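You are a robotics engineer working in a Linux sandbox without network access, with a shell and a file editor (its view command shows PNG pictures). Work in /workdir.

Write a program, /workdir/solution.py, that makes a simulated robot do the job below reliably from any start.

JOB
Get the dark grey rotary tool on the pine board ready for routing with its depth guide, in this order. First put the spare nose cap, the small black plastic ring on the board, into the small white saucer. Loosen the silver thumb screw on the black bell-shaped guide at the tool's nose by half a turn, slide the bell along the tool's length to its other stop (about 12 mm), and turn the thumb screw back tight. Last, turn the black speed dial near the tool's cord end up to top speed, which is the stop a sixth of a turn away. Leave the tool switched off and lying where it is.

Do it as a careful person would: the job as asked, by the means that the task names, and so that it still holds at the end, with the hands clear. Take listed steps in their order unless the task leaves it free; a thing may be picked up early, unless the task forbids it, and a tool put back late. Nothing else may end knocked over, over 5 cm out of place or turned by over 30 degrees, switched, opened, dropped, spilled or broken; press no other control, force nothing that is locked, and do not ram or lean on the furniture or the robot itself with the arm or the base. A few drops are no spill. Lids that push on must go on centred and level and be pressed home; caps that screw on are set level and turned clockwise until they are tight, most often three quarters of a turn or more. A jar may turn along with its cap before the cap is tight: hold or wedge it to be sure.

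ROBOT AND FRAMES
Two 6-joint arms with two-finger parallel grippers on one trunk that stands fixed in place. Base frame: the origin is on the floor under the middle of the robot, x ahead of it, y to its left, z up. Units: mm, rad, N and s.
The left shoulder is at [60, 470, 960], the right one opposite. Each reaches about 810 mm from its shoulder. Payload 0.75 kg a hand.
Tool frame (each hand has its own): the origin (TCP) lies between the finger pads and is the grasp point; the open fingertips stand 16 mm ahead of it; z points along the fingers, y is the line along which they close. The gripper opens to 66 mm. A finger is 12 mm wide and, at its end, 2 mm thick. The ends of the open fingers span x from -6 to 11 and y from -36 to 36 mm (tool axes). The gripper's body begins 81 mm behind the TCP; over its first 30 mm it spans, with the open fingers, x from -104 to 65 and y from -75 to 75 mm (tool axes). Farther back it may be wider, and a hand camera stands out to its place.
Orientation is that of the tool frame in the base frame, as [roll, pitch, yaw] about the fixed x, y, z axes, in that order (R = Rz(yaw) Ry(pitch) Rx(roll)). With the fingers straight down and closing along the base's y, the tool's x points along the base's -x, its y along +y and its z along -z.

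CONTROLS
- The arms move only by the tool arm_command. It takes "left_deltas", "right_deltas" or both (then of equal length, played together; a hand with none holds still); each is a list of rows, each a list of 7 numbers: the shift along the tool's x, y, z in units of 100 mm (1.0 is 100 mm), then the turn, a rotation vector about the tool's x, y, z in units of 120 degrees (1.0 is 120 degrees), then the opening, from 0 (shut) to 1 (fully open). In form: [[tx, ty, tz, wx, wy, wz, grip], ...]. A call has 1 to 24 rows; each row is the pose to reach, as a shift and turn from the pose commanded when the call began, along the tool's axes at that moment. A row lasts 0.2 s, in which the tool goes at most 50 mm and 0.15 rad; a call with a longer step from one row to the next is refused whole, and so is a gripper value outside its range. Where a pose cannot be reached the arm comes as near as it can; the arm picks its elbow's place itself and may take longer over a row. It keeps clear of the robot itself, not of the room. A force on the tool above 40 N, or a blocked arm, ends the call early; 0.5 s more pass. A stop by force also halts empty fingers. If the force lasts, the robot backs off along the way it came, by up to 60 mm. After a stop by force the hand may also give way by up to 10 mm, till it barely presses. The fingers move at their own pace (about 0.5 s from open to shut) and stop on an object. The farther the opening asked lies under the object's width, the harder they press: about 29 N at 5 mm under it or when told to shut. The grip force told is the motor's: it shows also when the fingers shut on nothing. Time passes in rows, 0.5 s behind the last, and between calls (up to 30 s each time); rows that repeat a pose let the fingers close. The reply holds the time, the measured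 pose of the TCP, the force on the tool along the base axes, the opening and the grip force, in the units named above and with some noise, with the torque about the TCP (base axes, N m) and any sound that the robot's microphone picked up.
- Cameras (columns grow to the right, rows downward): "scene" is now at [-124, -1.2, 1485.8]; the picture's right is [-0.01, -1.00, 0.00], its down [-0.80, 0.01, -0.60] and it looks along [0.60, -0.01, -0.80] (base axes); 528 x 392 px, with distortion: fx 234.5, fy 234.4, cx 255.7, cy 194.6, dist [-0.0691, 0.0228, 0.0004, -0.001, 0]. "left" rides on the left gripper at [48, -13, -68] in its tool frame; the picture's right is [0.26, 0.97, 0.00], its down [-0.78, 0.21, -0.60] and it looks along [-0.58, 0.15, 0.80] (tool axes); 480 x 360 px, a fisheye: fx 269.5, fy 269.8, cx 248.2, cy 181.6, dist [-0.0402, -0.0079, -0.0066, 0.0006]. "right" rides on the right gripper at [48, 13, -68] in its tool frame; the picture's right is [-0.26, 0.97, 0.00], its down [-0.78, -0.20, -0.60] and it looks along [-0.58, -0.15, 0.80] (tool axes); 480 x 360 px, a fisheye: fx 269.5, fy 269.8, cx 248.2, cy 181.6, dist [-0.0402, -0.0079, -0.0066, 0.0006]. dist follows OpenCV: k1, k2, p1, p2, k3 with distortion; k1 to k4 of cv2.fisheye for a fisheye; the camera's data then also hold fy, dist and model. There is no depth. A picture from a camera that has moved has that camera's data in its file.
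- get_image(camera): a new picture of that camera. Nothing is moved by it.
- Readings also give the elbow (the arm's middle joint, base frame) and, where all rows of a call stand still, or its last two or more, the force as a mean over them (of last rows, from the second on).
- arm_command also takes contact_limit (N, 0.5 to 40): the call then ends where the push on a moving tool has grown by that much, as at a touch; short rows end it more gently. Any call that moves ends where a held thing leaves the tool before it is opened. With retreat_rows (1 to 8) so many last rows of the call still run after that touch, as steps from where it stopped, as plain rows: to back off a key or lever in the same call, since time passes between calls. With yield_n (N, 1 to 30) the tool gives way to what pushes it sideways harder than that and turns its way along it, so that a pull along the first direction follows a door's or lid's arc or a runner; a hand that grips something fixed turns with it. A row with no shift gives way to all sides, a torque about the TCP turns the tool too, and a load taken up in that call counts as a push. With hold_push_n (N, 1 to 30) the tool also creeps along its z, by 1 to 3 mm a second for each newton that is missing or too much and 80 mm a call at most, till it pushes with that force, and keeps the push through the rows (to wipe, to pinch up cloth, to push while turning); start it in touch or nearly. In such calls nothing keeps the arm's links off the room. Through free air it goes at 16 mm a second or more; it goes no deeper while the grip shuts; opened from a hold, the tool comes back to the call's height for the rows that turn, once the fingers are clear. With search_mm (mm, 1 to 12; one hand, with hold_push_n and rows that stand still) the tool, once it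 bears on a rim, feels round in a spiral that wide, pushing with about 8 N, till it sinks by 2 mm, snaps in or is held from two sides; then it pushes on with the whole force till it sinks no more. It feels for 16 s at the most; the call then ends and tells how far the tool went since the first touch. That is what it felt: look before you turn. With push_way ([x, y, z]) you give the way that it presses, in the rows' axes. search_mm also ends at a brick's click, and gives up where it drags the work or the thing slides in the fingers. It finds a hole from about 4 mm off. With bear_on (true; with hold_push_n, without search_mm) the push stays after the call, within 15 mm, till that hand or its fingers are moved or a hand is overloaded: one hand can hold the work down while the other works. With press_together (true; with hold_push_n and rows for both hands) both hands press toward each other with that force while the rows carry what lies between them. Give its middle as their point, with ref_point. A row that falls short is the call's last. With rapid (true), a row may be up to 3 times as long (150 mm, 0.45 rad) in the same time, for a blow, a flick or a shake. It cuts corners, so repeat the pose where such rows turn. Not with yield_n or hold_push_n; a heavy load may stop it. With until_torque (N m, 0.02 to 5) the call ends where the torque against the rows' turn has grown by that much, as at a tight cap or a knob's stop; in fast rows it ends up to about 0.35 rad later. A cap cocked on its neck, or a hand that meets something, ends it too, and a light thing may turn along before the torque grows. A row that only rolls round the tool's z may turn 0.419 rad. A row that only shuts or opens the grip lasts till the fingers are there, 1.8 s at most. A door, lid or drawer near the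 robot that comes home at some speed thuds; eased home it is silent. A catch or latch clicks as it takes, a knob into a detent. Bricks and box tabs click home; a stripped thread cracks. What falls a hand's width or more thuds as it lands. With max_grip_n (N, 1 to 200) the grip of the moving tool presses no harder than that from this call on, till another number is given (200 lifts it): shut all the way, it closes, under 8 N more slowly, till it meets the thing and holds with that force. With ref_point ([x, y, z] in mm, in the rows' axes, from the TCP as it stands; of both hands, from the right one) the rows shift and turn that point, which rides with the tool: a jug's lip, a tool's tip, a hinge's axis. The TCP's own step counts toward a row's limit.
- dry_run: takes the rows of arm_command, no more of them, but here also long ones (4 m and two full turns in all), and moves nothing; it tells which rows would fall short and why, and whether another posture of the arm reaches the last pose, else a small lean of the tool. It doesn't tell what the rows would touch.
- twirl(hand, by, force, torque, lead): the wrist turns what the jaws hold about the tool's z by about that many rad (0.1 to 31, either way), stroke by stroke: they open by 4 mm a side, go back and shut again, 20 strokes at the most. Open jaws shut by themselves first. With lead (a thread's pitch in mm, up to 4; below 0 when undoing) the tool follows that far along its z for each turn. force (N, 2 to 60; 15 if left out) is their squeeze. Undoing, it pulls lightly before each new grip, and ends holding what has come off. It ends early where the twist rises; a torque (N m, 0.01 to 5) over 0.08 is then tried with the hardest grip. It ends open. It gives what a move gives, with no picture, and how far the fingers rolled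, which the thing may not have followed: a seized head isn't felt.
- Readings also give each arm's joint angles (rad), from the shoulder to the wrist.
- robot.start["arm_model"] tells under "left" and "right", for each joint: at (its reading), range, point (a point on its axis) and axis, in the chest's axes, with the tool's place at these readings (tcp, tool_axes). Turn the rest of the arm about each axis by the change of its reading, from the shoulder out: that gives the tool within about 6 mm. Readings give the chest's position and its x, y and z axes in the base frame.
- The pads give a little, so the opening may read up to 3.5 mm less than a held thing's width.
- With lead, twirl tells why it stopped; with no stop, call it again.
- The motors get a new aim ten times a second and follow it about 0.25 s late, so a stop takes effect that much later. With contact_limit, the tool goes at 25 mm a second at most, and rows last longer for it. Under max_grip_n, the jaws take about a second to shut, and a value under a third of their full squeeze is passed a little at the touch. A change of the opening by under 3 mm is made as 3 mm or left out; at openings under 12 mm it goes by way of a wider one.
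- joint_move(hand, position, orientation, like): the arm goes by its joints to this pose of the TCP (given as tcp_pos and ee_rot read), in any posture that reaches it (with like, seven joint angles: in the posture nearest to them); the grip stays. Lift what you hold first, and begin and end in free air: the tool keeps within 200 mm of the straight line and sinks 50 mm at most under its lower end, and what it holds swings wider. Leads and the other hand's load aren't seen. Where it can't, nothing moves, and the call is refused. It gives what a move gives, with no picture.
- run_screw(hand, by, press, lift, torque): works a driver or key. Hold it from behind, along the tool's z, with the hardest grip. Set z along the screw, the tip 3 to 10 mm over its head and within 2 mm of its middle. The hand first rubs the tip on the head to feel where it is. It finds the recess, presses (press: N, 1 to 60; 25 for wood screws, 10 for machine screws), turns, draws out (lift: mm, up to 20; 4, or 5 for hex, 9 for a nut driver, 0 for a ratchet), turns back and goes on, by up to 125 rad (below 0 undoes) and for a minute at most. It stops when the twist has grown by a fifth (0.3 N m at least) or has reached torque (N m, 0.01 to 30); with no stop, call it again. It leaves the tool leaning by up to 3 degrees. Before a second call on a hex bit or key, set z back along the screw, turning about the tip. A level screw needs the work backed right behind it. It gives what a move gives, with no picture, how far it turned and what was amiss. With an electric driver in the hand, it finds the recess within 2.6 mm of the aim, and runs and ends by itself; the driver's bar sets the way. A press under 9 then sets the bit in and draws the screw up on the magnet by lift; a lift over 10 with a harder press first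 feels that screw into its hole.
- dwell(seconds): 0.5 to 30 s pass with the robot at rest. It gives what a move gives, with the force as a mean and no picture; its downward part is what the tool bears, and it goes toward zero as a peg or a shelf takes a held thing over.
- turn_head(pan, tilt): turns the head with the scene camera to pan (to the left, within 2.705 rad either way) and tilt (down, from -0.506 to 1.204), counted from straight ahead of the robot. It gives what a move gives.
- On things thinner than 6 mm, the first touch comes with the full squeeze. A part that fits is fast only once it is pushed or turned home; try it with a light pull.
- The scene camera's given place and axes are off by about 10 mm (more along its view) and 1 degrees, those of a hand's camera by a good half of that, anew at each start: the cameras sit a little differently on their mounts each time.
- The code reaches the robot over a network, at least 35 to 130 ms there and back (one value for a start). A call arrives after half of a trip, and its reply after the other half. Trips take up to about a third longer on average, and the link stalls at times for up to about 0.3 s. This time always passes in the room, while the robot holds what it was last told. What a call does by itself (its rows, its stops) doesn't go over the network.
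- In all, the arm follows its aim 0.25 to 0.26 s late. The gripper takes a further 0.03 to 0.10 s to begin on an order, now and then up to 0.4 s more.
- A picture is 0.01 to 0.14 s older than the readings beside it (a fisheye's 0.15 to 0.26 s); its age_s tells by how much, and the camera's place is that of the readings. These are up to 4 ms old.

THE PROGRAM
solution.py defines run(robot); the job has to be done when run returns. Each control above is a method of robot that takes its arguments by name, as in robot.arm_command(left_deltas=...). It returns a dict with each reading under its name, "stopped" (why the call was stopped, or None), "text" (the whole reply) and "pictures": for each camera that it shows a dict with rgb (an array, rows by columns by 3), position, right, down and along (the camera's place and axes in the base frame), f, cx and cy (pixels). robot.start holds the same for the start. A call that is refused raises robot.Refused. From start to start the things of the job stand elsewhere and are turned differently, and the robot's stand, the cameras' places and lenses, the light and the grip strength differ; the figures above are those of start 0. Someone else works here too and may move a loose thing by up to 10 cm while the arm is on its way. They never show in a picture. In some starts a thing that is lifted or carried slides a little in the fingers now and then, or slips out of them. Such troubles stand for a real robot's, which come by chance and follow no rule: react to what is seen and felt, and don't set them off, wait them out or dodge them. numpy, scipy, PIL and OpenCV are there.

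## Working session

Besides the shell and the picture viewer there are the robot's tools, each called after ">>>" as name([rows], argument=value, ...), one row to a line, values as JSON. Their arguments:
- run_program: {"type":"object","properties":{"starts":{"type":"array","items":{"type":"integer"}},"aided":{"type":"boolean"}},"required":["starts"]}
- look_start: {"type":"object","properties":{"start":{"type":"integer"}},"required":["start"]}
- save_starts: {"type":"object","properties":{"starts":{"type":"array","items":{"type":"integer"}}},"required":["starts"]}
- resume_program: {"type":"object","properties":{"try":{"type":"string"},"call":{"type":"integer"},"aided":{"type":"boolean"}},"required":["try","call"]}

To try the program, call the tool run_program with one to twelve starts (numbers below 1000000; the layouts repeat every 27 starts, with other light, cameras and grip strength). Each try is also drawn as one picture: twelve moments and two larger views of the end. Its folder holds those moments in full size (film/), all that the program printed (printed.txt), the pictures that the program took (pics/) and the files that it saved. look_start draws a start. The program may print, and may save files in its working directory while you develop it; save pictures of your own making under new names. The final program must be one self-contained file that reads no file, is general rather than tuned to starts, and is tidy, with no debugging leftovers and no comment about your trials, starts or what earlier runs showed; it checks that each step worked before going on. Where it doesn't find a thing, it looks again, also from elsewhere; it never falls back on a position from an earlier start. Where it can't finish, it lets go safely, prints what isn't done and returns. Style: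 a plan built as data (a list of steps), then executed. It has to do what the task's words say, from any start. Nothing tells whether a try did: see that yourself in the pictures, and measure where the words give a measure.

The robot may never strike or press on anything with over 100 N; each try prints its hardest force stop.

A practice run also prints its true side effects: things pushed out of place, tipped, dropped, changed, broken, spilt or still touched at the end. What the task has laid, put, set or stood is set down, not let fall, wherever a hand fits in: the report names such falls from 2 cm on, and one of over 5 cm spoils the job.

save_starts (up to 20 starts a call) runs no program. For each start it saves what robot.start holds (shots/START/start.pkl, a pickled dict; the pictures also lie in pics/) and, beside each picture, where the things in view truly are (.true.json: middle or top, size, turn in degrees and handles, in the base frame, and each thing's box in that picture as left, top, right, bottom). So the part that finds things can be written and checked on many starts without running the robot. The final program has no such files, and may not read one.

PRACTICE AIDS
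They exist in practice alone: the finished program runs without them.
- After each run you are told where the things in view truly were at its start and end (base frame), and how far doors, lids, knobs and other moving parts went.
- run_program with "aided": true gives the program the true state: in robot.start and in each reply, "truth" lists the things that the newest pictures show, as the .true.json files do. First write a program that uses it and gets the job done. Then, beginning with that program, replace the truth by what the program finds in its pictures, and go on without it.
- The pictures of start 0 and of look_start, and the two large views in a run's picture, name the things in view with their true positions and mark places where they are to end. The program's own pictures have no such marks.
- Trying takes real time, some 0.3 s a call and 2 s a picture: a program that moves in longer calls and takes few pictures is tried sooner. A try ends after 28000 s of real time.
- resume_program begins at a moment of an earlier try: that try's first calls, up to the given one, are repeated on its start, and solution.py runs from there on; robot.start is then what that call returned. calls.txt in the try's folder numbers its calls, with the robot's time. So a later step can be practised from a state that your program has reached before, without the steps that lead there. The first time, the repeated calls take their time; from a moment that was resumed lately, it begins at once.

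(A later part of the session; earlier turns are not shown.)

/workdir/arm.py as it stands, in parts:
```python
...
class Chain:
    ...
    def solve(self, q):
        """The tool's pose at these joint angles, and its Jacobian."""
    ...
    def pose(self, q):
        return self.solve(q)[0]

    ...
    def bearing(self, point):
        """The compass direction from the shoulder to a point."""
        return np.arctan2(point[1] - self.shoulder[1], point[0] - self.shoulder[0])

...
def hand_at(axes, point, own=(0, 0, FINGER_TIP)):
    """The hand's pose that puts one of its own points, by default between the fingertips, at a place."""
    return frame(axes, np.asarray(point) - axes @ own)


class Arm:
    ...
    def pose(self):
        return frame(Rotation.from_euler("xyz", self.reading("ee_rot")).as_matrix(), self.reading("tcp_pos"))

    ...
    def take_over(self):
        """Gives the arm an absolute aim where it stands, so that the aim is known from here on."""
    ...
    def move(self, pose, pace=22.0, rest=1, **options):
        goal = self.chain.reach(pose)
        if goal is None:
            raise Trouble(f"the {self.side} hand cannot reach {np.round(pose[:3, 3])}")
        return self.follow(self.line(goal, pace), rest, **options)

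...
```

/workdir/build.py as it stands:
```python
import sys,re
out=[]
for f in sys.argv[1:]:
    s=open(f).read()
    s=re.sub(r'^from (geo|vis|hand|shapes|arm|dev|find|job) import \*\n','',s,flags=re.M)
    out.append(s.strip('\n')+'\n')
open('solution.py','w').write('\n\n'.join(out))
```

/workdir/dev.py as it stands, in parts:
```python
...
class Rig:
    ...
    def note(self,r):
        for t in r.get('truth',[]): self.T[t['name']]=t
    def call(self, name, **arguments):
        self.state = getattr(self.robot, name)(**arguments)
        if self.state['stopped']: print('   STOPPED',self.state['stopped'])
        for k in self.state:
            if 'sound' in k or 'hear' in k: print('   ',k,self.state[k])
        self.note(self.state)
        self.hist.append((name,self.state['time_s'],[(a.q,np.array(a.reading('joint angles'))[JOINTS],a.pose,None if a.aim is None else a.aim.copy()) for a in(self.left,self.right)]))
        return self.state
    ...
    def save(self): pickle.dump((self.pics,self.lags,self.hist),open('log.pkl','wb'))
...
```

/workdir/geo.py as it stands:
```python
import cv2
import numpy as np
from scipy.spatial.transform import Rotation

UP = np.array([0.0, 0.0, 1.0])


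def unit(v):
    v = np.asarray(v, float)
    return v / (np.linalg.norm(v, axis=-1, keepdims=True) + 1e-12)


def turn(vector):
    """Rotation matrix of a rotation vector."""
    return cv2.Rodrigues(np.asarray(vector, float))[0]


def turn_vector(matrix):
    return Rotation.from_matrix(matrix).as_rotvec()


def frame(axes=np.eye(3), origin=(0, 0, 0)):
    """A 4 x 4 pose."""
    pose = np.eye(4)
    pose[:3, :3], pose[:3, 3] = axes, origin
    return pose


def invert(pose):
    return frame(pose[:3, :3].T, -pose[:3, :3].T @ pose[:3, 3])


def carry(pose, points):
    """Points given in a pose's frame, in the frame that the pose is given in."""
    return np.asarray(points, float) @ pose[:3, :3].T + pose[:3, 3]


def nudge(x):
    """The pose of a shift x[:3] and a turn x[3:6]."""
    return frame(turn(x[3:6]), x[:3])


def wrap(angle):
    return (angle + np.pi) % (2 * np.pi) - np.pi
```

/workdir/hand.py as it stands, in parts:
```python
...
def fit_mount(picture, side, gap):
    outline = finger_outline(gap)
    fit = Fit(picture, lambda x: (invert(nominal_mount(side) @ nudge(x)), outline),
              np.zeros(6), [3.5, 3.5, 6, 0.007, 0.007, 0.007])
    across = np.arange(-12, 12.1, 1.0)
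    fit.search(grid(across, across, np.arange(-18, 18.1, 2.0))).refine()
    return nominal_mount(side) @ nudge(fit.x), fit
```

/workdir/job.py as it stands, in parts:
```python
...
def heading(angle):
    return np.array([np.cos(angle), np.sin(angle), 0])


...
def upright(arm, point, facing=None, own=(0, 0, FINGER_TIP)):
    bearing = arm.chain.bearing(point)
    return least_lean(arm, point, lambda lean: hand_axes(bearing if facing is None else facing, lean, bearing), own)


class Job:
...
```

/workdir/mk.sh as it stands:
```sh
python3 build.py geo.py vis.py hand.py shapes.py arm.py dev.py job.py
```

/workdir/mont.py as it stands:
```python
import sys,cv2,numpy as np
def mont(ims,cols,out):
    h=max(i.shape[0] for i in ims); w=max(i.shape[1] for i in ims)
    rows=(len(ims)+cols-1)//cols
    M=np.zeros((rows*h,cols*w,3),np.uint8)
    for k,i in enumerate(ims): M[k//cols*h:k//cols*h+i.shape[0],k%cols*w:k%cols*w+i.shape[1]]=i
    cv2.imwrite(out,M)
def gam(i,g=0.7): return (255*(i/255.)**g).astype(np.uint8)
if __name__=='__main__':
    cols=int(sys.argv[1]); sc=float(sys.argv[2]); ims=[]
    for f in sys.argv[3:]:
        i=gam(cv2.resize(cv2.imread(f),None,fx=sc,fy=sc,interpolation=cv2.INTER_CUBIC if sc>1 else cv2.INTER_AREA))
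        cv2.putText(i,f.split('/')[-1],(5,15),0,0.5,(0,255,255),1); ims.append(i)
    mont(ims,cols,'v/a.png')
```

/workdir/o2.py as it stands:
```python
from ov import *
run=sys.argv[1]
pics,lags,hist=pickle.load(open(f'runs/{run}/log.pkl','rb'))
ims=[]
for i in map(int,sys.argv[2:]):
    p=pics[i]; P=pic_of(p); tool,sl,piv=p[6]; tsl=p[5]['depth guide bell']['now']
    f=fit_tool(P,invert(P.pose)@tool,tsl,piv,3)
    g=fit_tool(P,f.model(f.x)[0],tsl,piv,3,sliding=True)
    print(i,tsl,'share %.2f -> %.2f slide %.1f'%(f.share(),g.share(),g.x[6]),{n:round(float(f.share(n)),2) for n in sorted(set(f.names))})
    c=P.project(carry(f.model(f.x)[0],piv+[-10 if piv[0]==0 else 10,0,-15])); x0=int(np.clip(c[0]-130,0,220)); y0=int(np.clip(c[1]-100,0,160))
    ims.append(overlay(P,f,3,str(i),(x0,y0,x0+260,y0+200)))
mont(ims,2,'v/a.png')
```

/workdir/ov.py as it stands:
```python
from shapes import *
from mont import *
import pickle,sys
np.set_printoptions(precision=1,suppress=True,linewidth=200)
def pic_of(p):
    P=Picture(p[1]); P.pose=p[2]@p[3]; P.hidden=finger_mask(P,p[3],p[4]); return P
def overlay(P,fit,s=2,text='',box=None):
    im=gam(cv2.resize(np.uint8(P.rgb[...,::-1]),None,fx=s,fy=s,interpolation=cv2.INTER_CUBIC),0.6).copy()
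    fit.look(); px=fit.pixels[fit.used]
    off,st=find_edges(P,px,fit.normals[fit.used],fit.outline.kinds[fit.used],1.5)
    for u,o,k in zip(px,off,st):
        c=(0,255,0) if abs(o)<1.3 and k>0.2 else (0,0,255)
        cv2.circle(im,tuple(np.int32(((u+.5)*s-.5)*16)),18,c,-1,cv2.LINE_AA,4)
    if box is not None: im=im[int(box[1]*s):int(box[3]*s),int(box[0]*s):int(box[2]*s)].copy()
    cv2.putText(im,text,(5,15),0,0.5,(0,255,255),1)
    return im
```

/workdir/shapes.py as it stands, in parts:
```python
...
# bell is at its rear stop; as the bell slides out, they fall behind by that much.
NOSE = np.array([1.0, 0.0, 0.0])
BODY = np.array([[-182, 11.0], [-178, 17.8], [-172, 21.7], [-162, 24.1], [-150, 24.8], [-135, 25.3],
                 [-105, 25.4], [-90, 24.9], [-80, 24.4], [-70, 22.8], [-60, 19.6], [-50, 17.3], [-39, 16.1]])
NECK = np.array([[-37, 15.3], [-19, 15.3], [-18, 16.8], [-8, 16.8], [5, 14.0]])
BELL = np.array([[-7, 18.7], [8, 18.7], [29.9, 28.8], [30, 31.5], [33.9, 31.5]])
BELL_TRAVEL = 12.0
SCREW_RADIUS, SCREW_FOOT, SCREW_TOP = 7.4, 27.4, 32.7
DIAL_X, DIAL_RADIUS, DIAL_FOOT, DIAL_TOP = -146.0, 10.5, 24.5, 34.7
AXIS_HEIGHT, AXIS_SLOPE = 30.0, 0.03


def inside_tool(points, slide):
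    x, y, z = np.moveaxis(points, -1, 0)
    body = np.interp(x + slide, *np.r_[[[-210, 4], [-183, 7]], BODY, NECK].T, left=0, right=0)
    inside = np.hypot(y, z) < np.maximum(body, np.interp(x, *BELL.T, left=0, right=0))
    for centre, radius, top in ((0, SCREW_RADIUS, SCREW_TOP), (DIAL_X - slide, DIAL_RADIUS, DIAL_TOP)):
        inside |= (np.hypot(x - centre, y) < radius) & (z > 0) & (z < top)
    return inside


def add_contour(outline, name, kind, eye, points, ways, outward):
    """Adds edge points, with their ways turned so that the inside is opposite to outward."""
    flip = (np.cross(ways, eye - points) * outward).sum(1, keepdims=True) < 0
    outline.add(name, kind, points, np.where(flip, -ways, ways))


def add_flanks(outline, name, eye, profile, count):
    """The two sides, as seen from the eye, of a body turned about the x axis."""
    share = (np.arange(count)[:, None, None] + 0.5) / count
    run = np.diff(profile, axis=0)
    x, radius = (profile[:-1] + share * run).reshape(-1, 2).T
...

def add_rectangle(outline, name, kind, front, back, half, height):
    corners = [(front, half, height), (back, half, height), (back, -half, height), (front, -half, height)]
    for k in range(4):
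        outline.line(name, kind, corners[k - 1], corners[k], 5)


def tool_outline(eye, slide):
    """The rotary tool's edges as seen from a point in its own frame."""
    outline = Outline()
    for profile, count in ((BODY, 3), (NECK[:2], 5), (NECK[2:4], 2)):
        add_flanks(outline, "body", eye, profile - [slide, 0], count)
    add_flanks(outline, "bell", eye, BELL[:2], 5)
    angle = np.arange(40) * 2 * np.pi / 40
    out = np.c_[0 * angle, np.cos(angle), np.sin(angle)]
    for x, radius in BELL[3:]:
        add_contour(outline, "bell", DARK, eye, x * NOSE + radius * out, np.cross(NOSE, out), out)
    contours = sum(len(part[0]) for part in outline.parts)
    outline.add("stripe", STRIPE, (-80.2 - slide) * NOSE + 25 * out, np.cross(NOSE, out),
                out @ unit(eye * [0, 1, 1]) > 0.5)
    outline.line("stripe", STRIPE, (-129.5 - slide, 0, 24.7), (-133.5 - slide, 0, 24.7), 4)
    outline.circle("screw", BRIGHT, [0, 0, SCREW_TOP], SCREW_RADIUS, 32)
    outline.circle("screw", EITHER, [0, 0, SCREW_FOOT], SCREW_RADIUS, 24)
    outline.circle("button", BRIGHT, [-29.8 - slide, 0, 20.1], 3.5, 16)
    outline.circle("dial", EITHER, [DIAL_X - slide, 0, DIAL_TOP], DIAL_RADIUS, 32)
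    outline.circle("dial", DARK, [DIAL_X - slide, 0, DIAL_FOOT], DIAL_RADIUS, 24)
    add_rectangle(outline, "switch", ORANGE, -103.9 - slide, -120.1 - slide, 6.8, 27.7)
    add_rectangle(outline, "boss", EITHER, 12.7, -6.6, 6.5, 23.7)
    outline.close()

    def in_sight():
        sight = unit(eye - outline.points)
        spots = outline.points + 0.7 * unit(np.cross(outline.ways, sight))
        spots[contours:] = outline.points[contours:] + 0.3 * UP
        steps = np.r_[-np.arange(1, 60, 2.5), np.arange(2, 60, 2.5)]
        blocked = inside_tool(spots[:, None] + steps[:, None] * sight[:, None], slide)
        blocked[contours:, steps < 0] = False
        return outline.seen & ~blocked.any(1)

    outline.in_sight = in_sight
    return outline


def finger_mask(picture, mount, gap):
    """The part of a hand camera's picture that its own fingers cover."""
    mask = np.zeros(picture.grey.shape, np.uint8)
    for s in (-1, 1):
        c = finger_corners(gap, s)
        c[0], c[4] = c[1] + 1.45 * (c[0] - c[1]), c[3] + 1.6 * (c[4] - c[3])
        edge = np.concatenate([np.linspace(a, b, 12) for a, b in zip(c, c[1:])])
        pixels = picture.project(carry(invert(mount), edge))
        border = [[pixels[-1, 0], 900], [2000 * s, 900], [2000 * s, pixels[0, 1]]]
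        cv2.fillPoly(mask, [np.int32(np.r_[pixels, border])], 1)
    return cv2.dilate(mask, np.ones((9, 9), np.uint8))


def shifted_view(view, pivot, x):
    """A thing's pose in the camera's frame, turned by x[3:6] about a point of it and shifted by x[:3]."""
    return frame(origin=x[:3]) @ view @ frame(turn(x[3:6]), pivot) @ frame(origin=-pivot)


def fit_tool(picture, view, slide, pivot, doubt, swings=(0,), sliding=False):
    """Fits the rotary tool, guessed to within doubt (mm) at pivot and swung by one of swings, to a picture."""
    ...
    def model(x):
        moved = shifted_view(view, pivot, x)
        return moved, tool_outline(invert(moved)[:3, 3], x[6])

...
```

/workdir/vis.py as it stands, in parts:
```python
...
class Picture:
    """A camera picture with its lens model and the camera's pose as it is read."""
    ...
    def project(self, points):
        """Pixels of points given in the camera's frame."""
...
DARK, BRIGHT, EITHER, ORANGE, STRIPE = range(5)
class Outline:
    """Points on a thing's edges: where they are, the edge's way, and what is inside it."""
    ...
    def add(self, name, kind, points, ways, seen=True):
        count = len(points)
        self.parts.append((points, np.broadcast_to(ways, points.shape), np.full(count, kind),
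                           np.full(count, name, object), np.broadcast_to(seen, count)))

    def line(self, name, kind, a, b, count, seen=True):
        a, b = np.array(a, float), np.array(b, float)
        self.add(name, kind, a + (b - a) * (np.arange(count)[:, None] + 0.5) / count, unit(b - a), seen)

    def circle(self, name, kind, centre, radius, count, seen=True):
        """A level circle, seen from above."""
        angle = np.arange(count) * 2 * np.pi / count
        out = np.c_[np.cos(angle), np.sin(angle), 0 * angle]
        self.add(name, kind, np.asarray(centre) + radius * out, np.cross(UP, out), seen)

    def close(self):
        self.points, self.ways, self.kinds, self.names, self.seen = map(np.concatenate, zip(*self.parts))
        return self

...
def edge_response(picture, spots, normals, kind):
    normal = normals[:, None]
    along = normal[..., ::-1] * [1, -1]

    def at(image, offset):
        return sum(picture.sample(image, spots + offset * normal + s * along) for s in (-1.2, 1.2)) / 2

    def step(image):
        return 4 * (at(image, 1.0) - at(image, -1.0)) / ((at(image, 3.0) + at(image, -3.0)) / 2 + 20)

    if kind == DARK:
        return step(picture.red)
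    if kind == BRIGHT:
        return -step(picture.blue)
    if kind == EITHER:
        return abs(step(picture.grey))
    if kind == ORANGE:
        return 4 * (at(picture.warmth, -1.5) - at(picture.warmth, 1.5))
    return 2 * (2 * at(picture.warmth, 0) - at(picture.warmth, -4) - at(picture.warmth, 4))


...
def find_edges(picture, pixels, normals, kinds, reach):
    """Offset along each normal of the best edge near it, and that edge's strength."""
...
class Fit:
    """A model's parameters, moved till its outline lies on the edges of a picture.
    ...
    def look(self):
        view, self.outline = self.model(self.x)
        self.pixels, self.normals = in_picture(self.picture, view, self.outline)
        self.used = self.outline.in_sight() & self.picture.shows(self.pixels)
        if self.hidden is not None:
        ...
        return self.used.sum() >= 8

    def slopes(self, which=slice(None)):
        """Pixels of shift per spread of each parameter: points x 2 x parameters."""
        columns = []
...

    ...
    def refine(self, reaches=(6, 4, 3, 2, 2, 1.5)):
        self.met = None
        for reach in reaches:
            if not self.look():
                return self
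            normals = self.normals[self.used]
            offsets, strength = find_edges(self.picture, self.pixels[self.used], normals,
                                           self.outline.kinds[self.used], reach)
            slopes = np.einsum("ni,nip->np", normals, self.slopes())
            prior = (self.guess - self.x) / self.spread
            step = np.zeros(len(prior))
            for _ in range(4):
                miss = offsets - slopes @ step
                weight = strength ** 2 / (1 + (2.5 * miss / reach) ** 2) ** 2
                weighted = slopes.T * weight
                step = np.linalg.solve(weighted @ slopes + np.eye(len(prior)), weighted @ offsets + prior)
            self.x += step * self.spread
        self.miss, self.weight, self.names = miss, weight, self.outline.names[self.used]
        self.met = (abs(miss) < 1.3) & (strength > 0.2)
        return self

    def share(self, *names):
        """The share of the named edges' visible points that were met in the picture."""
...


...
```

View /workdir/v/a.png

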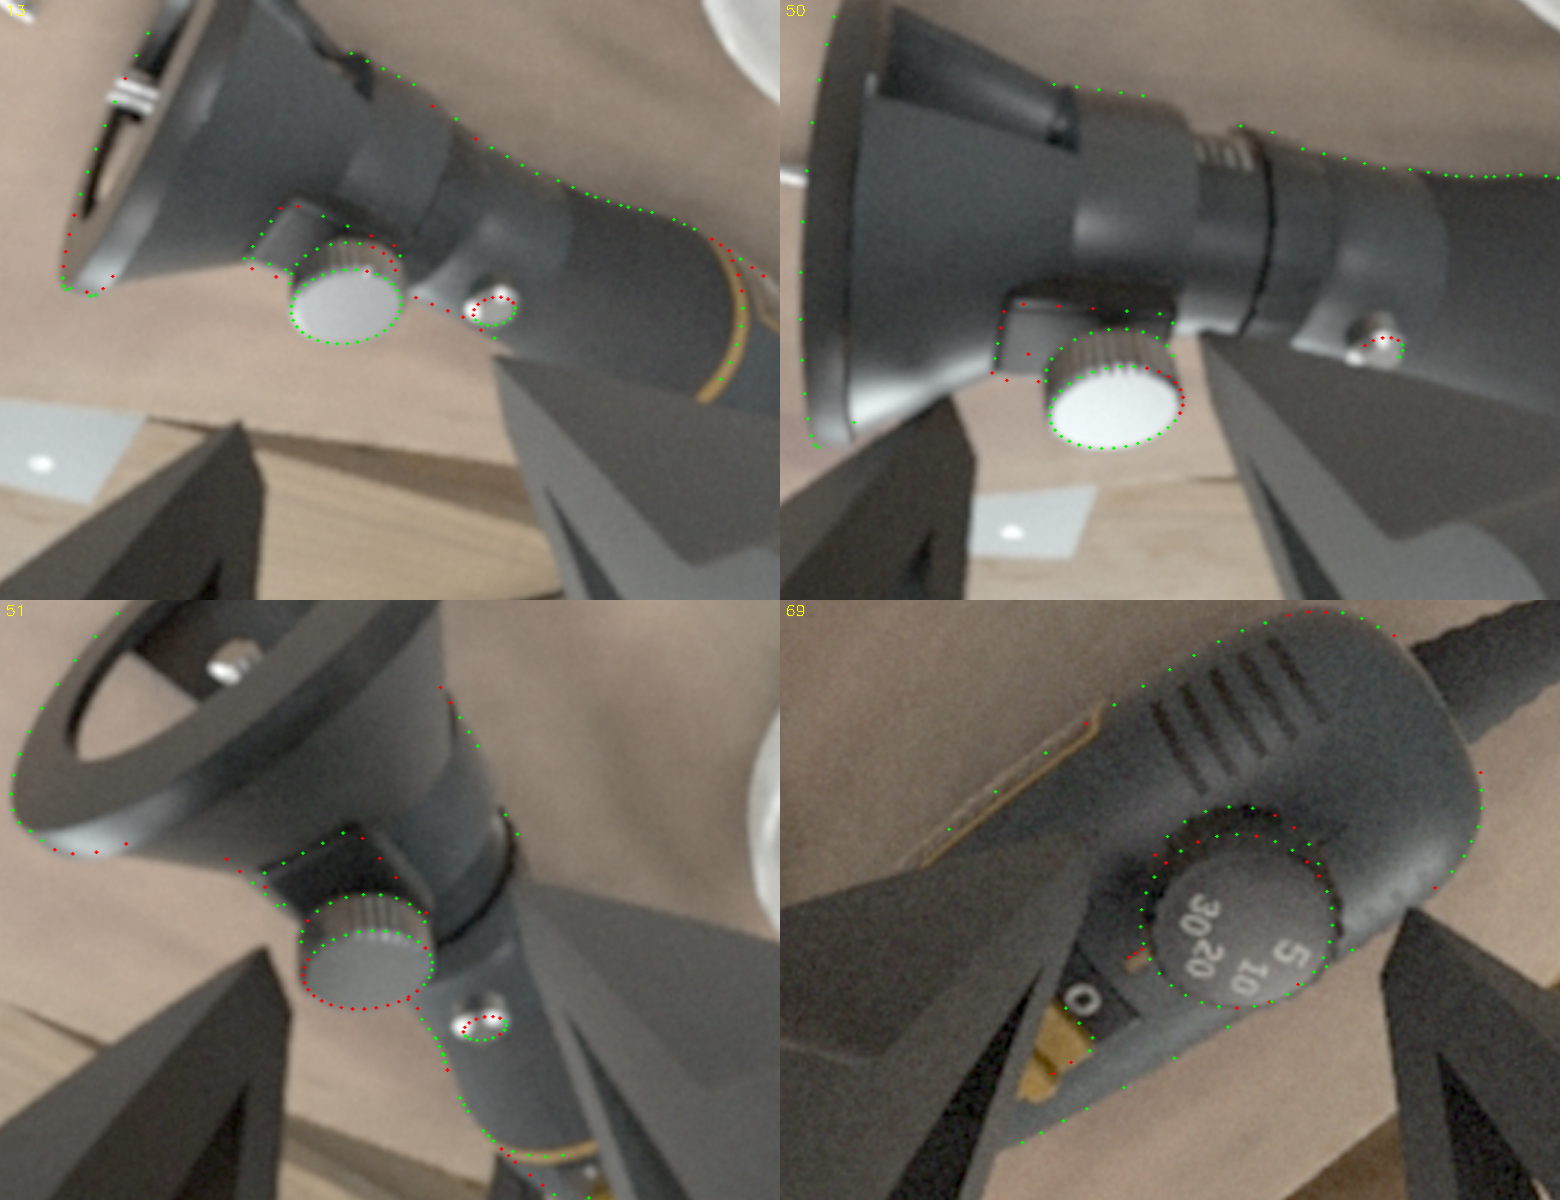

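```bash
cd /workdir && python3 - <<'E'
s=open('vis.py').read()
s=s.replace("return abs(step(picture.grey))","return np.maximum(abs(step(picture.red)), abs(step(picture.blue)))")
open('vis.py','w').write(s)
s=open('shapes.py').read()
a=s.index("NOSE = "); b=s.index("def add_contour")
s=s[:a]+'''NOSE = np.array([1.0, 0.0, 0.0])
BELL_TRAVEL = 12.0
AXIS_HEIGHT, AXIS_SLOPE = 30.0, 0.03
# Profiles: x, radius.
BODY = np.array([[-182, 11.0], [-178, 17.8], [-172, 21.7], [-162, 24.1], [-150, 24.8], [-135, 25.3], [-120, 25.4],
                 [-105, 25.4], [-90, 24.9], [-80, 24.4], [-70, 22.8], [-60, 19.6], [-50, 17.3], [-39, 16.1]])
NECK = np.array([[-37, 15.3], [-19, 15.3], [-18, 16.8], [-8, 16.8]])
BELL = np.array([[-7, 18.7], [8, 18.7], [29.9, 28.8], [30, 31.5], [33.9, 31.5]])
# Lines round the axis: x, radius.
STRIPE_RING, BELL_MOUTH = np.array([-80.2, 25.0]), np.array([33.9, 24.5])
SEAMS = np.array([[-39, 16.1], [-18, 16.8], [-8, 16.8]])
# Upright round controls: x, radius, foot, top.
SCREW = np.array([0, 7.4, 27.4, 32.7])
BUTTON = np.array([-29.8, 3.5, 15, 20.1])
DIAL = np.array([-146.0, 10.5, 24.5, 34.7])
# Level rectangles: front, back, half width, height.
SWITCH, BOSS = np.array([-103.9, -120.1, 6.8, 27.7]), np.array([12.7, -6.6, 6.5, 23.7])
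MARK = np.array([-129.5, -133.5, 0, 24.7])


def inside_tool(points, slide):
    x, y, z = np.moveaxis(points, -1, 0)
    body = np.interp(x + slide, *np.r_[[[-210, 4], [-183, 7]], BODY, NECK, [[-7, 14], [8, 14]]].T, left=0, right=0)
    inside = np.hypot(y, z) < np.maximum(body, np.interp(x, *BELL.T, left=0, right=0))
    for centre, radius, _, top in (SCREW, DIAL - [slide, 0, 0, 0]):
        inside |= (np.hypot(x - centre, y) < radius) & (z > 0) & (z < top)
    return inside


'''+s[b:]
a=s.index("def add_rectangle"); b=s.index("def finger_mask")
s=s[:a]+'''def add_rectangle(outline, name, kind, front, back, half, height):
    corners = [(front, half, height), (back, half, height), (back, -half, height), (front, -half, height)]
    for k in range(4):
        outline.line(name, kind, corners[k - 1], corners[k], 5)


def tool_outline(eye, slide):
    """The rotary tool's edges as seen from a point in its own frame."""
    outline, back = Outline(), slide * NOSE
    for profile, count in ((BODY, 3), (NECK[:2], 5), (NECK[2:], 2)):
        add_flanks(outline, "body", eye, profile - [slide, 0], count)
    add_flanks(outline, "bell", eye, BELL[:3], 5)
    angle = np.arange(40) * 2 * np.pi / 40
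    out = np.c_[0 * angle, np.cos(angle), np.sin(angle)]
    ways, near = np.cross(NOSE, out), out @ unit(eye * [0, 1, 1]) > 0.55
    for x, radius in BELL[3:]:
        add_contour(outline, "bell", DARK, eye, x * NOSE + radius * out, ways, out)
    contours = sum(len(part[0]) for part in outline.parts)
    outline.add("stripe", STRIPE, STRIPE_RING[0] * NOSE + STRIPE_RING[1] * out - back, ways, near)
    outline.line("mark", STRIPE, MARK[[0, 2, 3]] - back, MARK[1:] - back, 4)
    for k,(x, radius) in enumerate(SEAMS):
        outline.add("seam%d"%k, EITHER, x * NOSE + radius * out - back, ways, near)
    for k,(x, radius) in enumerate(BELL[[0, 1, 4]]):
        outline.add("rim%d"%k, EITHER, x * NOSE + radius * out, ways, near)
    outline.add("mouth", EITHER, BELL_MOUTH[0] * NOSE + BELL_MOUTH[1] * out, ways, eye[0] > BELL_MOUTH[0] + 15)
    for name, (x, radius, foot, top), shift in (("screw", SCREW, 0), ("dial", DIAL, slide)):
        outline.circle(name, EITHER, [x - shift, 0, top], radius, 32)
        outline.circle(name+"f", EITHER, [x - shift, 0, foot], radius, 24)
    outline.circle("button", BRIGHT, [BUTTON[0] - slide, 0, BUTTON[3]], BUTTON[1], 12)
    add_rectangle(outline, "switch", ORANGE, *SWITCH - [slide, slide, 0, 0])
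    add_rectangle(outline, "boss", EITHER, *BOSS)
    outline.close()

    def in_sight():
        sight = unit(eye - outline.points)
        spots = outline.points + 0.7 * unit(np.cross(outline.ways, sight))
        spots[contours:] = outline.points[contours:] + 0.3 * UP
        steps = np.r_[-np.arange(1, 60, 2.5), np.arange(2, 60, 2.5)]
        blocked = inside_tool(spots[:, None] + steps[:, None] * sight[:, None], slide)
        blocked[contours:, steps < 0] = False
        return outline.seen & ~blocked.any(1)

    outline.in_sight = in_sight
    return outline


'''+s[b:]
open('shapes.py','w').write(s)
E
cat > ba.py <<'E'
import shapes
from ov import *
import glob,os
G=['BODY','NECK','BELL','STRIPE_RING','BELL_MOUTH','SEAMS','SCREW','BUTTON','DIAL','SWITCH','BOSS','MARK']
fixed={('SCREW',0),('DIAL',0),('MARK',2),('BUTTON',2)}|{('BODY',2*k) for k in range(len(BODY))}|{('NECK',2*k) for k in range(4)}|{('BELL',4),('BELL',6)}
params=[(g,i) for g in G for i in range(getattr(shapes,g).size) if (g,i) not in fixed]
def get(): return np.array([getattr(shapes,g).flat[i] for g,i in params])
def put(v):
    for (g,i),x in zip(params,v): getattr(shapes,g).flat[i]=x
v0=get(); sig=np.array([0.05 if (g,i) in{('SCREW',3),('DIAL',3),('BODY',13),('BELL',9)} else 1.0 for g,i in params])
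data=[]
for run in sys.argv[1:]:
    pics,_,_=pickle.load(open(f'runs/{run}/log.pkl','rb'))
    for i,p in enumerate(pics):
        if p[6] is None: continue
        P=pic_of(p); tool,sl,piv=p[6]; tsl=p[5]['depth guide bell']['now']
        view=invert(P.pose)@tool@frame(origin=(tsl-sl)*NOSE*(piv[0]!=0))
        data.append([P,view,tsl,piv,run,i])
v=v0.copy()
for it in range(5):
    H=np.diag(1/sig**2); b=(v0-v)/sig**2; sh=[]; stat={}
    for d in data:
        P,view,sl,piv=d[:4]
        f=fit_tool(P,view,sl,piv,3) if it==0 else Fit(P,lambda x:(m:=shifted_view(view,piv,x),tool_outline(invert(m)[:3,3],sl)),np.zeros(6),[3]*3+[.03]*3,P.hidden).refine((3,2,1.5))
        d[1]=f.model(f.x)[0]; sh.append(f.share())
        if f.share()<0.52: continue
        for n in set(f.names): stat.setdefault(n,[]).extend(f.met[f.names==n])
        f.look(); n=f.normals[f.used]
        off,st=find_edges(P,f.pixels[f.used],n,f.outline.kinds[f.used],2.5)
        w=np.tanh(st)**2/(1+(off/(2.0 if it<3 else 1.2))**2)**2*0.3
        Jp=np.einsum('ni,nip->np',n,f.slopes())[:,:6]; Jg=[]
        for k in range(len(v)):
            u=v.copy(); u[k]+=0.05; put(u); o=tool_outline(invert(d[1])[:3,3],sl)
            Jg.append(((P.project(carry(d[1],o.points))-f.pixels)[f.used]*n).sum(1)/0.05)
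        put(v); Jg=np.array(Jg).T
        A=(Jp.T*w)@Jp+np.eye(6)*0.1; B=(Jp.T*w)@Jg
        H+=(Jg.T*w)@Jg-B.T@np.linalg.solve(A,B); b+=(Jg.T*w)@off-B.T@np.linalg.solve(A,(Jp.T*w)@off)
    v=v+1.5*np.linalg.solve(H,b); put(v)
    print(it,'share',np.percentile(sh,[5,25,50,90]).round(2).tolist(),{k:round(float(np.mean(x)),2) for k,x in sorted(stat.items())},flush=True)
for g in G: print(g,getattr(shapes,g).round(1).tolist())
E
time python3 ba.py 017_start0 017_start7
```

```text
0 share [0.47, 0.52, 0.56, 0.79] {'bell': 0.65, 'body': 0.69, 'boss': 0.54, 'button': 0.5, 'dial': 0.68, 'dialf': 0.69, 'mark': 0.66, 'mouth': 0.08, 'rim0': 0.17, 'rim1': 0.35, 'rim2': 0.85, 'screw': 0.87, 'screwf': 0.75, 'seam0': 0.41, 'seam1': 0.65, 'seam2': 0.39, 'stripe': 0.69, 'switch': 0.35}
1 share [0.53, 0.6, 0.65, 0.81] {'bell': 0.66, 'body': 0.69, 'boss': 0.65, 'button': 0.64, 'dial': 0.68, 'dialf': 0.7, 'mark': 0.74, 'mouth': 0.6, 'rim0': 0.2, 'rim1': 0.37, 'rim2': 0.78, 'screw': 0.85, 'screwf': 0.83, 'seam0': 0.68, 'seam1': 0.79, 'seam2': 0.4, 'stripe': 0.83, 'switch': 0.38}
2 share [0.59, 0.65, 0.7, 0.82] {'bell': 0.69, 'body': 0.68, 'boss': 0.73, 'button': 0.77, 'dial': 0.69, 'dialf': 0.7, 'mark': 0.85, 'mouth': 0.95, 'rim0': 0.24, 'rim1': 0.37, 'rim2': 0.89, 'screw': 0.84, 'screwf': 0.88, 'seam0': 0.7, 'seam1': 0.8, 'seam2': 0.66, 'stripe': 0.85, 'switch': 0.48}
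3 share [0.64, 0.69, 0.73, 0.82] {'bell': 0.69, 'body': 0.68, 'boss': 0.76, 'button': 0.77, 'dial': 0.69, 'dialf': 0.66, 'mark': 0.84, 'mouth': 0.94, 'rim0': 0.79, 'rim1': 0.37, 'rim2': 0.93, 'screw': 0.83, 'screwf': 0.9, 'seam0': 0.74, 'seam1': 0.81, 'seam2': 0.88, 'stripe': 0.86, 'switch': 0.54}
4 share [0.64, 0.69, 0.73, 0.82] {'bell': 0.69, 'body': 0.67, 'boss': 0.77, 'button': 0.78, 'dial': 0.69, 'dialf': 0.66, 'mark': 0.85, 'mouth': 0.94, 'rim0': 0.79, 'rim1': 0.37, 'rim2': 0.93, 'screw': 0.83, 'screwf': 0.91, 'seam0': 0.74, 'seam1': 0.81, 'seam2': 0.86, 'stripe': 0.86, 'switch': 0.55}
BODY [[-182.0, 9.9], [-178.0, 17.9], [-172.0, 22.2], [-162.0, 24.2], [-150.0, 24.9], [-135.0, 25.2], [-120.0, 25.4], [-105.0, 25.0], [-90.0, 23.9], [-80.0, 24.4], [-70.0, 23.2], [-60.0, 19.8], [-50.0, 17.5], [-39.0, 16.5]]
NECK [[-37.0, 15.8], [-19.0, 15.4], [-18.0, 16.6], [-8.0, 16.9]]
BELL [[-9.1, 18.5], [8.1, 18.9], [29.9, 28.1], [30.0, 32.1], [34.1, 31.5]]
STRIPE_RING [-79.8, 24.5]
BELL_MOUTH [34.1, 21.8]
SEAMS [[-37.9, 16.2], [-18.5, 16.3], [-9.6, 15.6]]
SCREW [0.0, 7.3, 27.0, 32.7]
BUTTON [-29.5, 4.1, 15.0, 18.9]
DIAL [-146.0, 10.2, 23.6, 34.7]
SWITCH [-103.7, -120.0, 6.8, 26.0]
BOSS [13.3, -6.9, 5.7, 23.6]
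MARK [-129.5, -133.5, 0.0, 25.6]
real	1m42.571s
user	2m28.498s
sys	0m0.871s
```

```bash
cd /workdir && python3 - <<'E'
s=open('shapes.py').read()
a=s.index("BODY = "); b=s.index("def inside_tool")
s=s[:a]+'''BODY = np.array([[-182, 10.0], [-178, 17.9], [-172, 22.2], [-162, 24.2], [-150, 24.9], [-135, 25.2], [-120, 25.4],
                 [-105, 25.1], [-90, 24.5], [-80, 24.4], [-70, 23.2], [-60, 19.8], [-50, 17.5], [-39, 16.4]])
NECK = np.array([[-37, 15.8], [-19, 15.4], [-18, 16.6], [-9.6, 16.8]])
BELL = np.array([[-9.1, 18.5], [8.1, 18.9], [29.9, 28.1], [30, 32.0], [34.1, 31.5]])
# Lines round the axis: x, radius.
STRIPE_RING, BELL_MOUTH = np.array([-79.8, 24.5]), np.array([34.1, 21.8])
SEAMS = np.array([[-37.9, 16.2], [-18.5, 16.3], [-9.6, 15.6]])
# Upright round controls: x, radius, foot, top.
SCREW = np.array([0, 7.3, 27.0, 32.7])
BUTTON = np.array([-29.5, 4.1, 15, 18.9])
DIAL = np.array([-146.0, 10.2, 23.6, 34.7])
# Level rectangles: front, back, half width, height.
SWITCH, BOSS = np.array([-103.7, -120.0, 6.8, 26.0]), np.array([13.3, -6.9, 5.7, 23.6])
MARK = np.array([-129.5, -133.5, 0, 25.6])


'''+s[b:]
s=s.replace("enumerate(BELL[[0, 1, 4]])","enumerate(BELL[[0, 4]])")
open('shapes.py','w').write(s)
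E
python3 o2.py 017_start0 9 63 69 72 | cut -c1-250
cat > sl.py <<'E'
from ov import *
for run in sys.argv[1:]:
    pics,_,_=pickle.load(open(f'runs/{run}/log.pkl','rb')); o=[]
    for i,p in enumerate(pics):
        if p[6] is None or p[0]=='left': continue
        P=pic_of(p); tool,sl,piv=p[6]; tsl=p[5]['depth guide bell']['now']
        g=fit_tool(P,invert(P.pose)@tool,6,piv,3,sliding=True)
        eye=invert(g.model(g.x)[0])[:3,3]
        o.append('%d:%s%.1f/%.1f(%.2f)'%(i,'S' if abs(eye[0])<0.8*abs(eye[1]) else 'a',tsl,g.x[6],g.share()))
    print(' '.join(o))
E
python3 sl.py 017_start0 017_start7
```

```text
9 -0.0 share 0.81 -> 0.82 slide -0.0 {'body': 0.83, 'dial': 0.72, 'dialf': 0.5, 'mark': 0.67, 'stripe': 0.67, 'switch': 1.0}
63 12.0 share 0.87 -> 0.86 slide 12.0 {'body': 0.94, 'dial': 0.75, 'dialf': 0.4, 'mark': 0.67, 'stripe': 1.0, 'switch': 0.95}
69 12.0 share 0.83 -> 0.83 slide 12.0 {'body': 0.88, 'dial': 0.78, 'dialf': 0.82, 'mark': 0.67, 'switch': 0.5}
72 12.0 share 0.67 -> 0.65 slide 12.0 {'body': 0.7, 'dial': 0.75, 'dialf': 0.4, 'mark': 0.33, 'stripe': 0.0}
11:a-0.0/10.5(0.68) 12:a-0.0/0.5(0.75) 13:S-0.0/0.0(0.70) 14:S-0.0/0.3(0.64) 15:S0.0/0.5(0.66) 16:a-0.0/-0.0(0.77) 17:S0.0/0.0(0.66) 18:S0.0/0.2(0.75) 19:a0.0/-0.4(0.71) 20:a0.0/0.2(0.78) 21:S0.0/0.5(0.67) 22:S0.0/-0.1(0.76) 23:a-0.0/0.5(0.73) 24:a-0.0/-0.0(0.81) 25:S-0.0/0.3(0.70) 26:S1.1/2.5(0.60) 27:a-0.0/0.1(0.73) 28:a-0.0/0.5(0.76) 29:S-0.0/0.3(0.68) 30:S1.0/2.7(0.59) 31:a1.0/1.5(0.73) 32:a0.9/1.3(0.78) 33:S0.9/0.7(0.72) 34:S1.0/0.9(0.75) 35:a1.2/1.4(0.73) 36:S1.1/0.8(0.72) 37:S1.8/1.6(0.74) 38:S6.8/6.7(0.73) 39:S8.9/8.8(0.72) 40:S12.0/6.1(0.53) 41:S12.0/12.1(0.68) 42:S12.0/12.3(0.71) 43:a9.6/9.4(0.83) 44:a9.5/9.4(0.83) 45:S12.0/6.0(0.55) 46:S10.5/10.6(0.68) 47:a10.6/10.8(0.79) 48:a11.0/10.9(0.80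) 49:S12.0/5.9(0.49) 50:S9.7/9.6(0.69) 51:a9.9/10.1(0.78) 52:a11.2/11.7(0.79) 53:S12.0/5.8(0.50) 54:S12.0/11.9(0.70) 55:a12.0/12.2(0.78) 56:a12.0/11.6(0.76) 57:S12.0/12.1(0.70) 58:S12.0/12.1(0.69) 59:a12.0/11.9(0.73) 60:a12.0/11.8(0.83) 61:S12.0/5.8(0.48) 62:S12.0/7.6(0.55)
11:a-0.0/0.8(0.78) 12:a0.0/0.2(0.76) 13:a-0.0/0.1(0.76) 14:a-0.0/0.0(0.78) 15:a0.0/0.2(0.77) 16:a0.0/-0.2(0.73) 17:S0.0/0.1(0.68) 18:S0.0/6.2(0.57) 19:a0.0/-0.6(0.74) 20:a0.0/-0.3(0.72) 21:S0.0/-0.1(0.69) 22:S0.0/6.2(0.51) 23:a-0.0/-0.8(0.73) 24:a-0.0/-0.4(0.74) 25:S0.3/0.7(0.74) 26:S0.4/4.5(0.54) 27:a0.1/-0.3(0.73) 28:a0.0/-0.1(0.72) 29:S0.2/3.8(0.54) 30:S1.6/3.1(0.44) 31:a2.9/4.2(0.70) 32:a2.8/2.8(0.76) 33:S3.9/4.0(0.75) 34:S3.1/3.2(0.73) 35:a3.1/4.8(0.77) 36:S3.2/3.2(0.76) 37:S2.2/2.4(0.78) 38:S7.9/7.9(0.72) 39:S12.0/6.4(0.56) 40:S12.0/11.8(0.69) 41:S12.0/12.0(0.78) 42:S12.0/12.0(0.79) 43:a12.0/12.1(0.80) 44:a12.0/11.5(0.79) 45:S12.0/6.8(0.62) 46:S12.0/12.0(0.72) 47:a12.0/12.1(0.82) 48:a12.0/11.5(0.77) 49:S12.0/12.0(0.75) 50:S12.0/11.9(0.74) 51:a12.0/11.9(0.81) 52:a12.0/11.4(0.76) 53:S12.0/12.0(0.72) 54:S12.0/12.1(0.76) 55:a12.0/11.9(0.79) 56:a12.0/11.6(0.77) 57:S12.0/12.0(0.78) 58:S12.0/12.1(0.80) 59:a12.0/12.0(0.83) 60:a12.0/11.7(0.77) 61:S12.0/12.0(0.77) 62:S12.0/12.0(0.81)
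```

View /workdir/v/a.png

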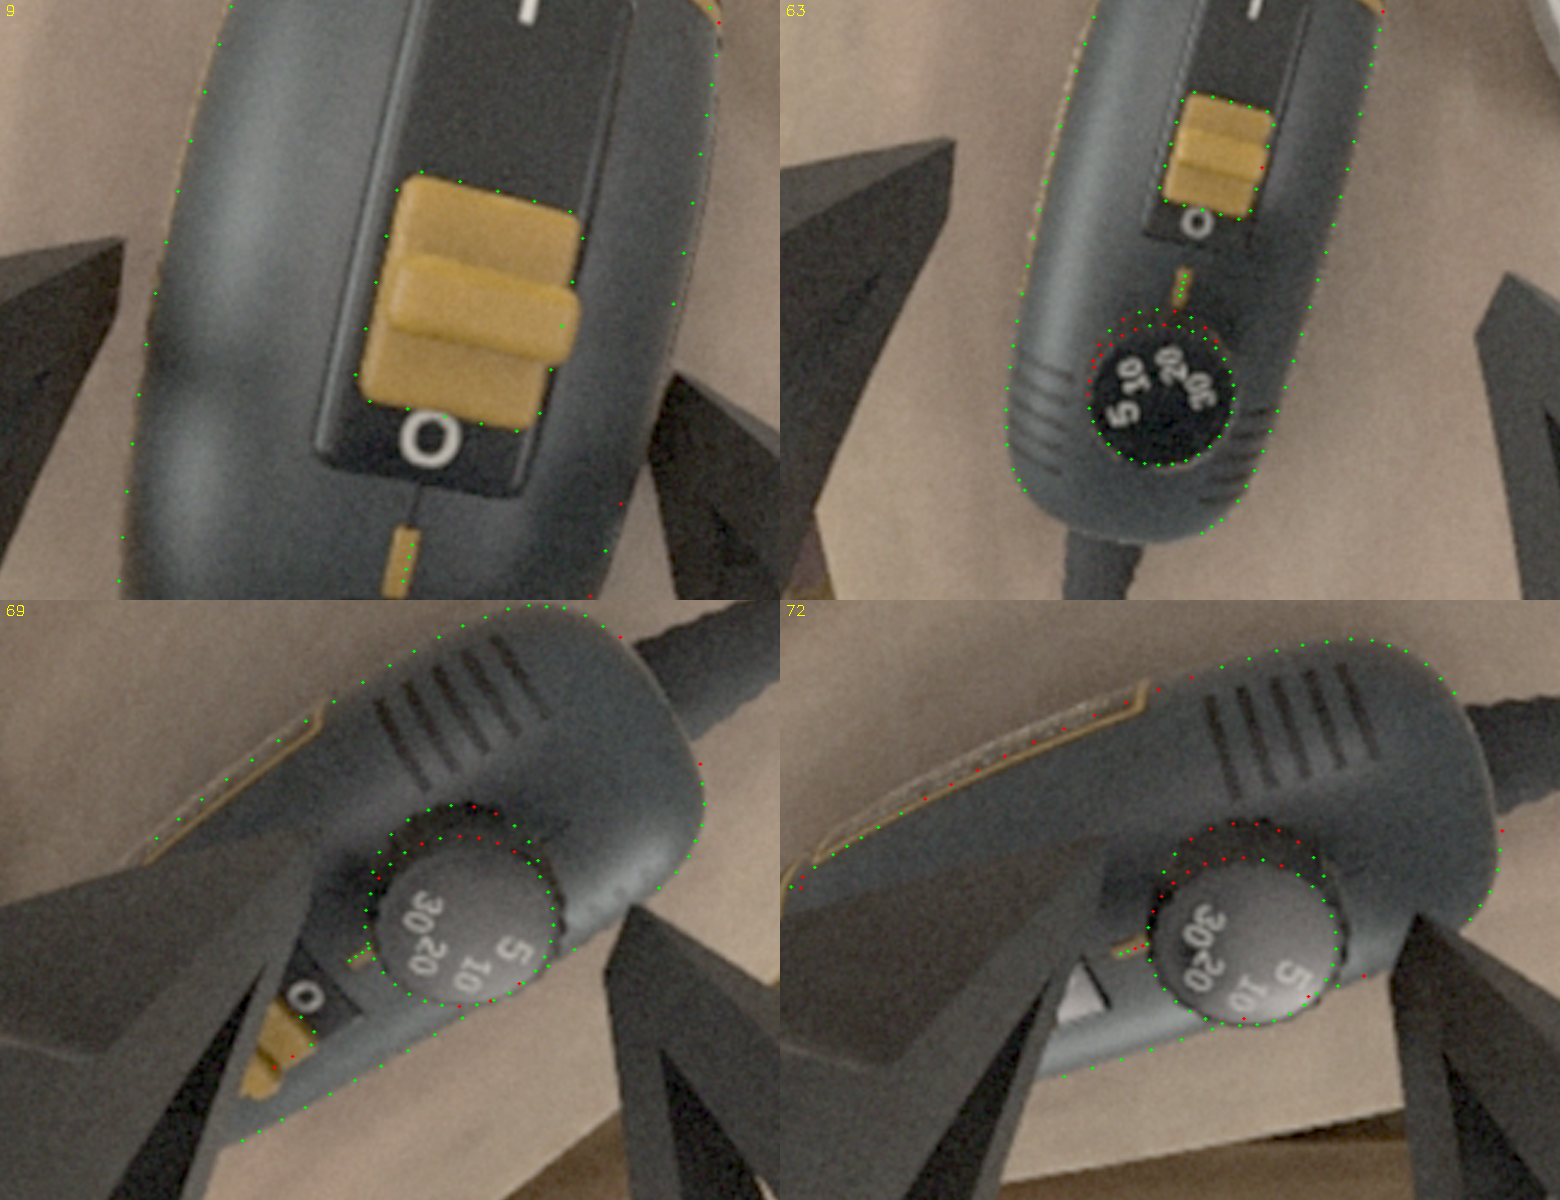

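```bash
cd /workdir && cat > e8.py <<'E'
from job import *
def run(robot):
    rig=Rig(robot); job=Job(rig)
    L,R=rig.left,rig.right
    print(L.pose[:3,3],R.pose[:3,3],robot.start['head pan, tilt'])
    L.take_over(); R.take_over()
    for a,s in((L,1),(R,-1)):
        place=np.array([330,400*s,1030]); a.move(hand_at(upright(a,place),place),pace=35)
    rig.call('turn_head',pan=0,tilt=0.95)
    r=robot.get_image(camera='scene'); rig.note(r); rig.pics.append(['scene',dict(r['pictures']['scene']),None,None,None,dict(rig.T),None])
    C=np.array(rig.T['nose cap']['centre']); S=np.array(rig.T['oil saucer']['centre'])
    back=heading(R.chain.bearing(C)); P=[]
    for off in(-90*back+170*UP,-50*back+130*UP,-20*back+90*UP):
        R.move(hand_at(upright(R,C+off),C+off),rest=2); P.append(R.look())
    pic = Picture(rig.pics[-1][1], np.max([p.rgb for p in P], 0))
    R.mount, f = fit_mount(pic, 'right', R.gap); print('mount',f.x,f.share())
    for p in rig.pics[1:]: p[3]=R.mount
    R.opening=50/66
    for h in(55,28): R.move(hand_at(upright(R,C),C+h*UP),pace=10,rest=2); R.look()
    R.move(hand_at(upright(R,C),C+120*UP))
    for h in(130,70,40): R.move(hand_at(upright(R,S),S+h*UP),pace=15,rest=2); R.look()
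    rig.save()
E
python3 build.py geo.py vis.py hand.py shapes.py arm.py dev.py job.py e8.py
```

```text
(no output)
```

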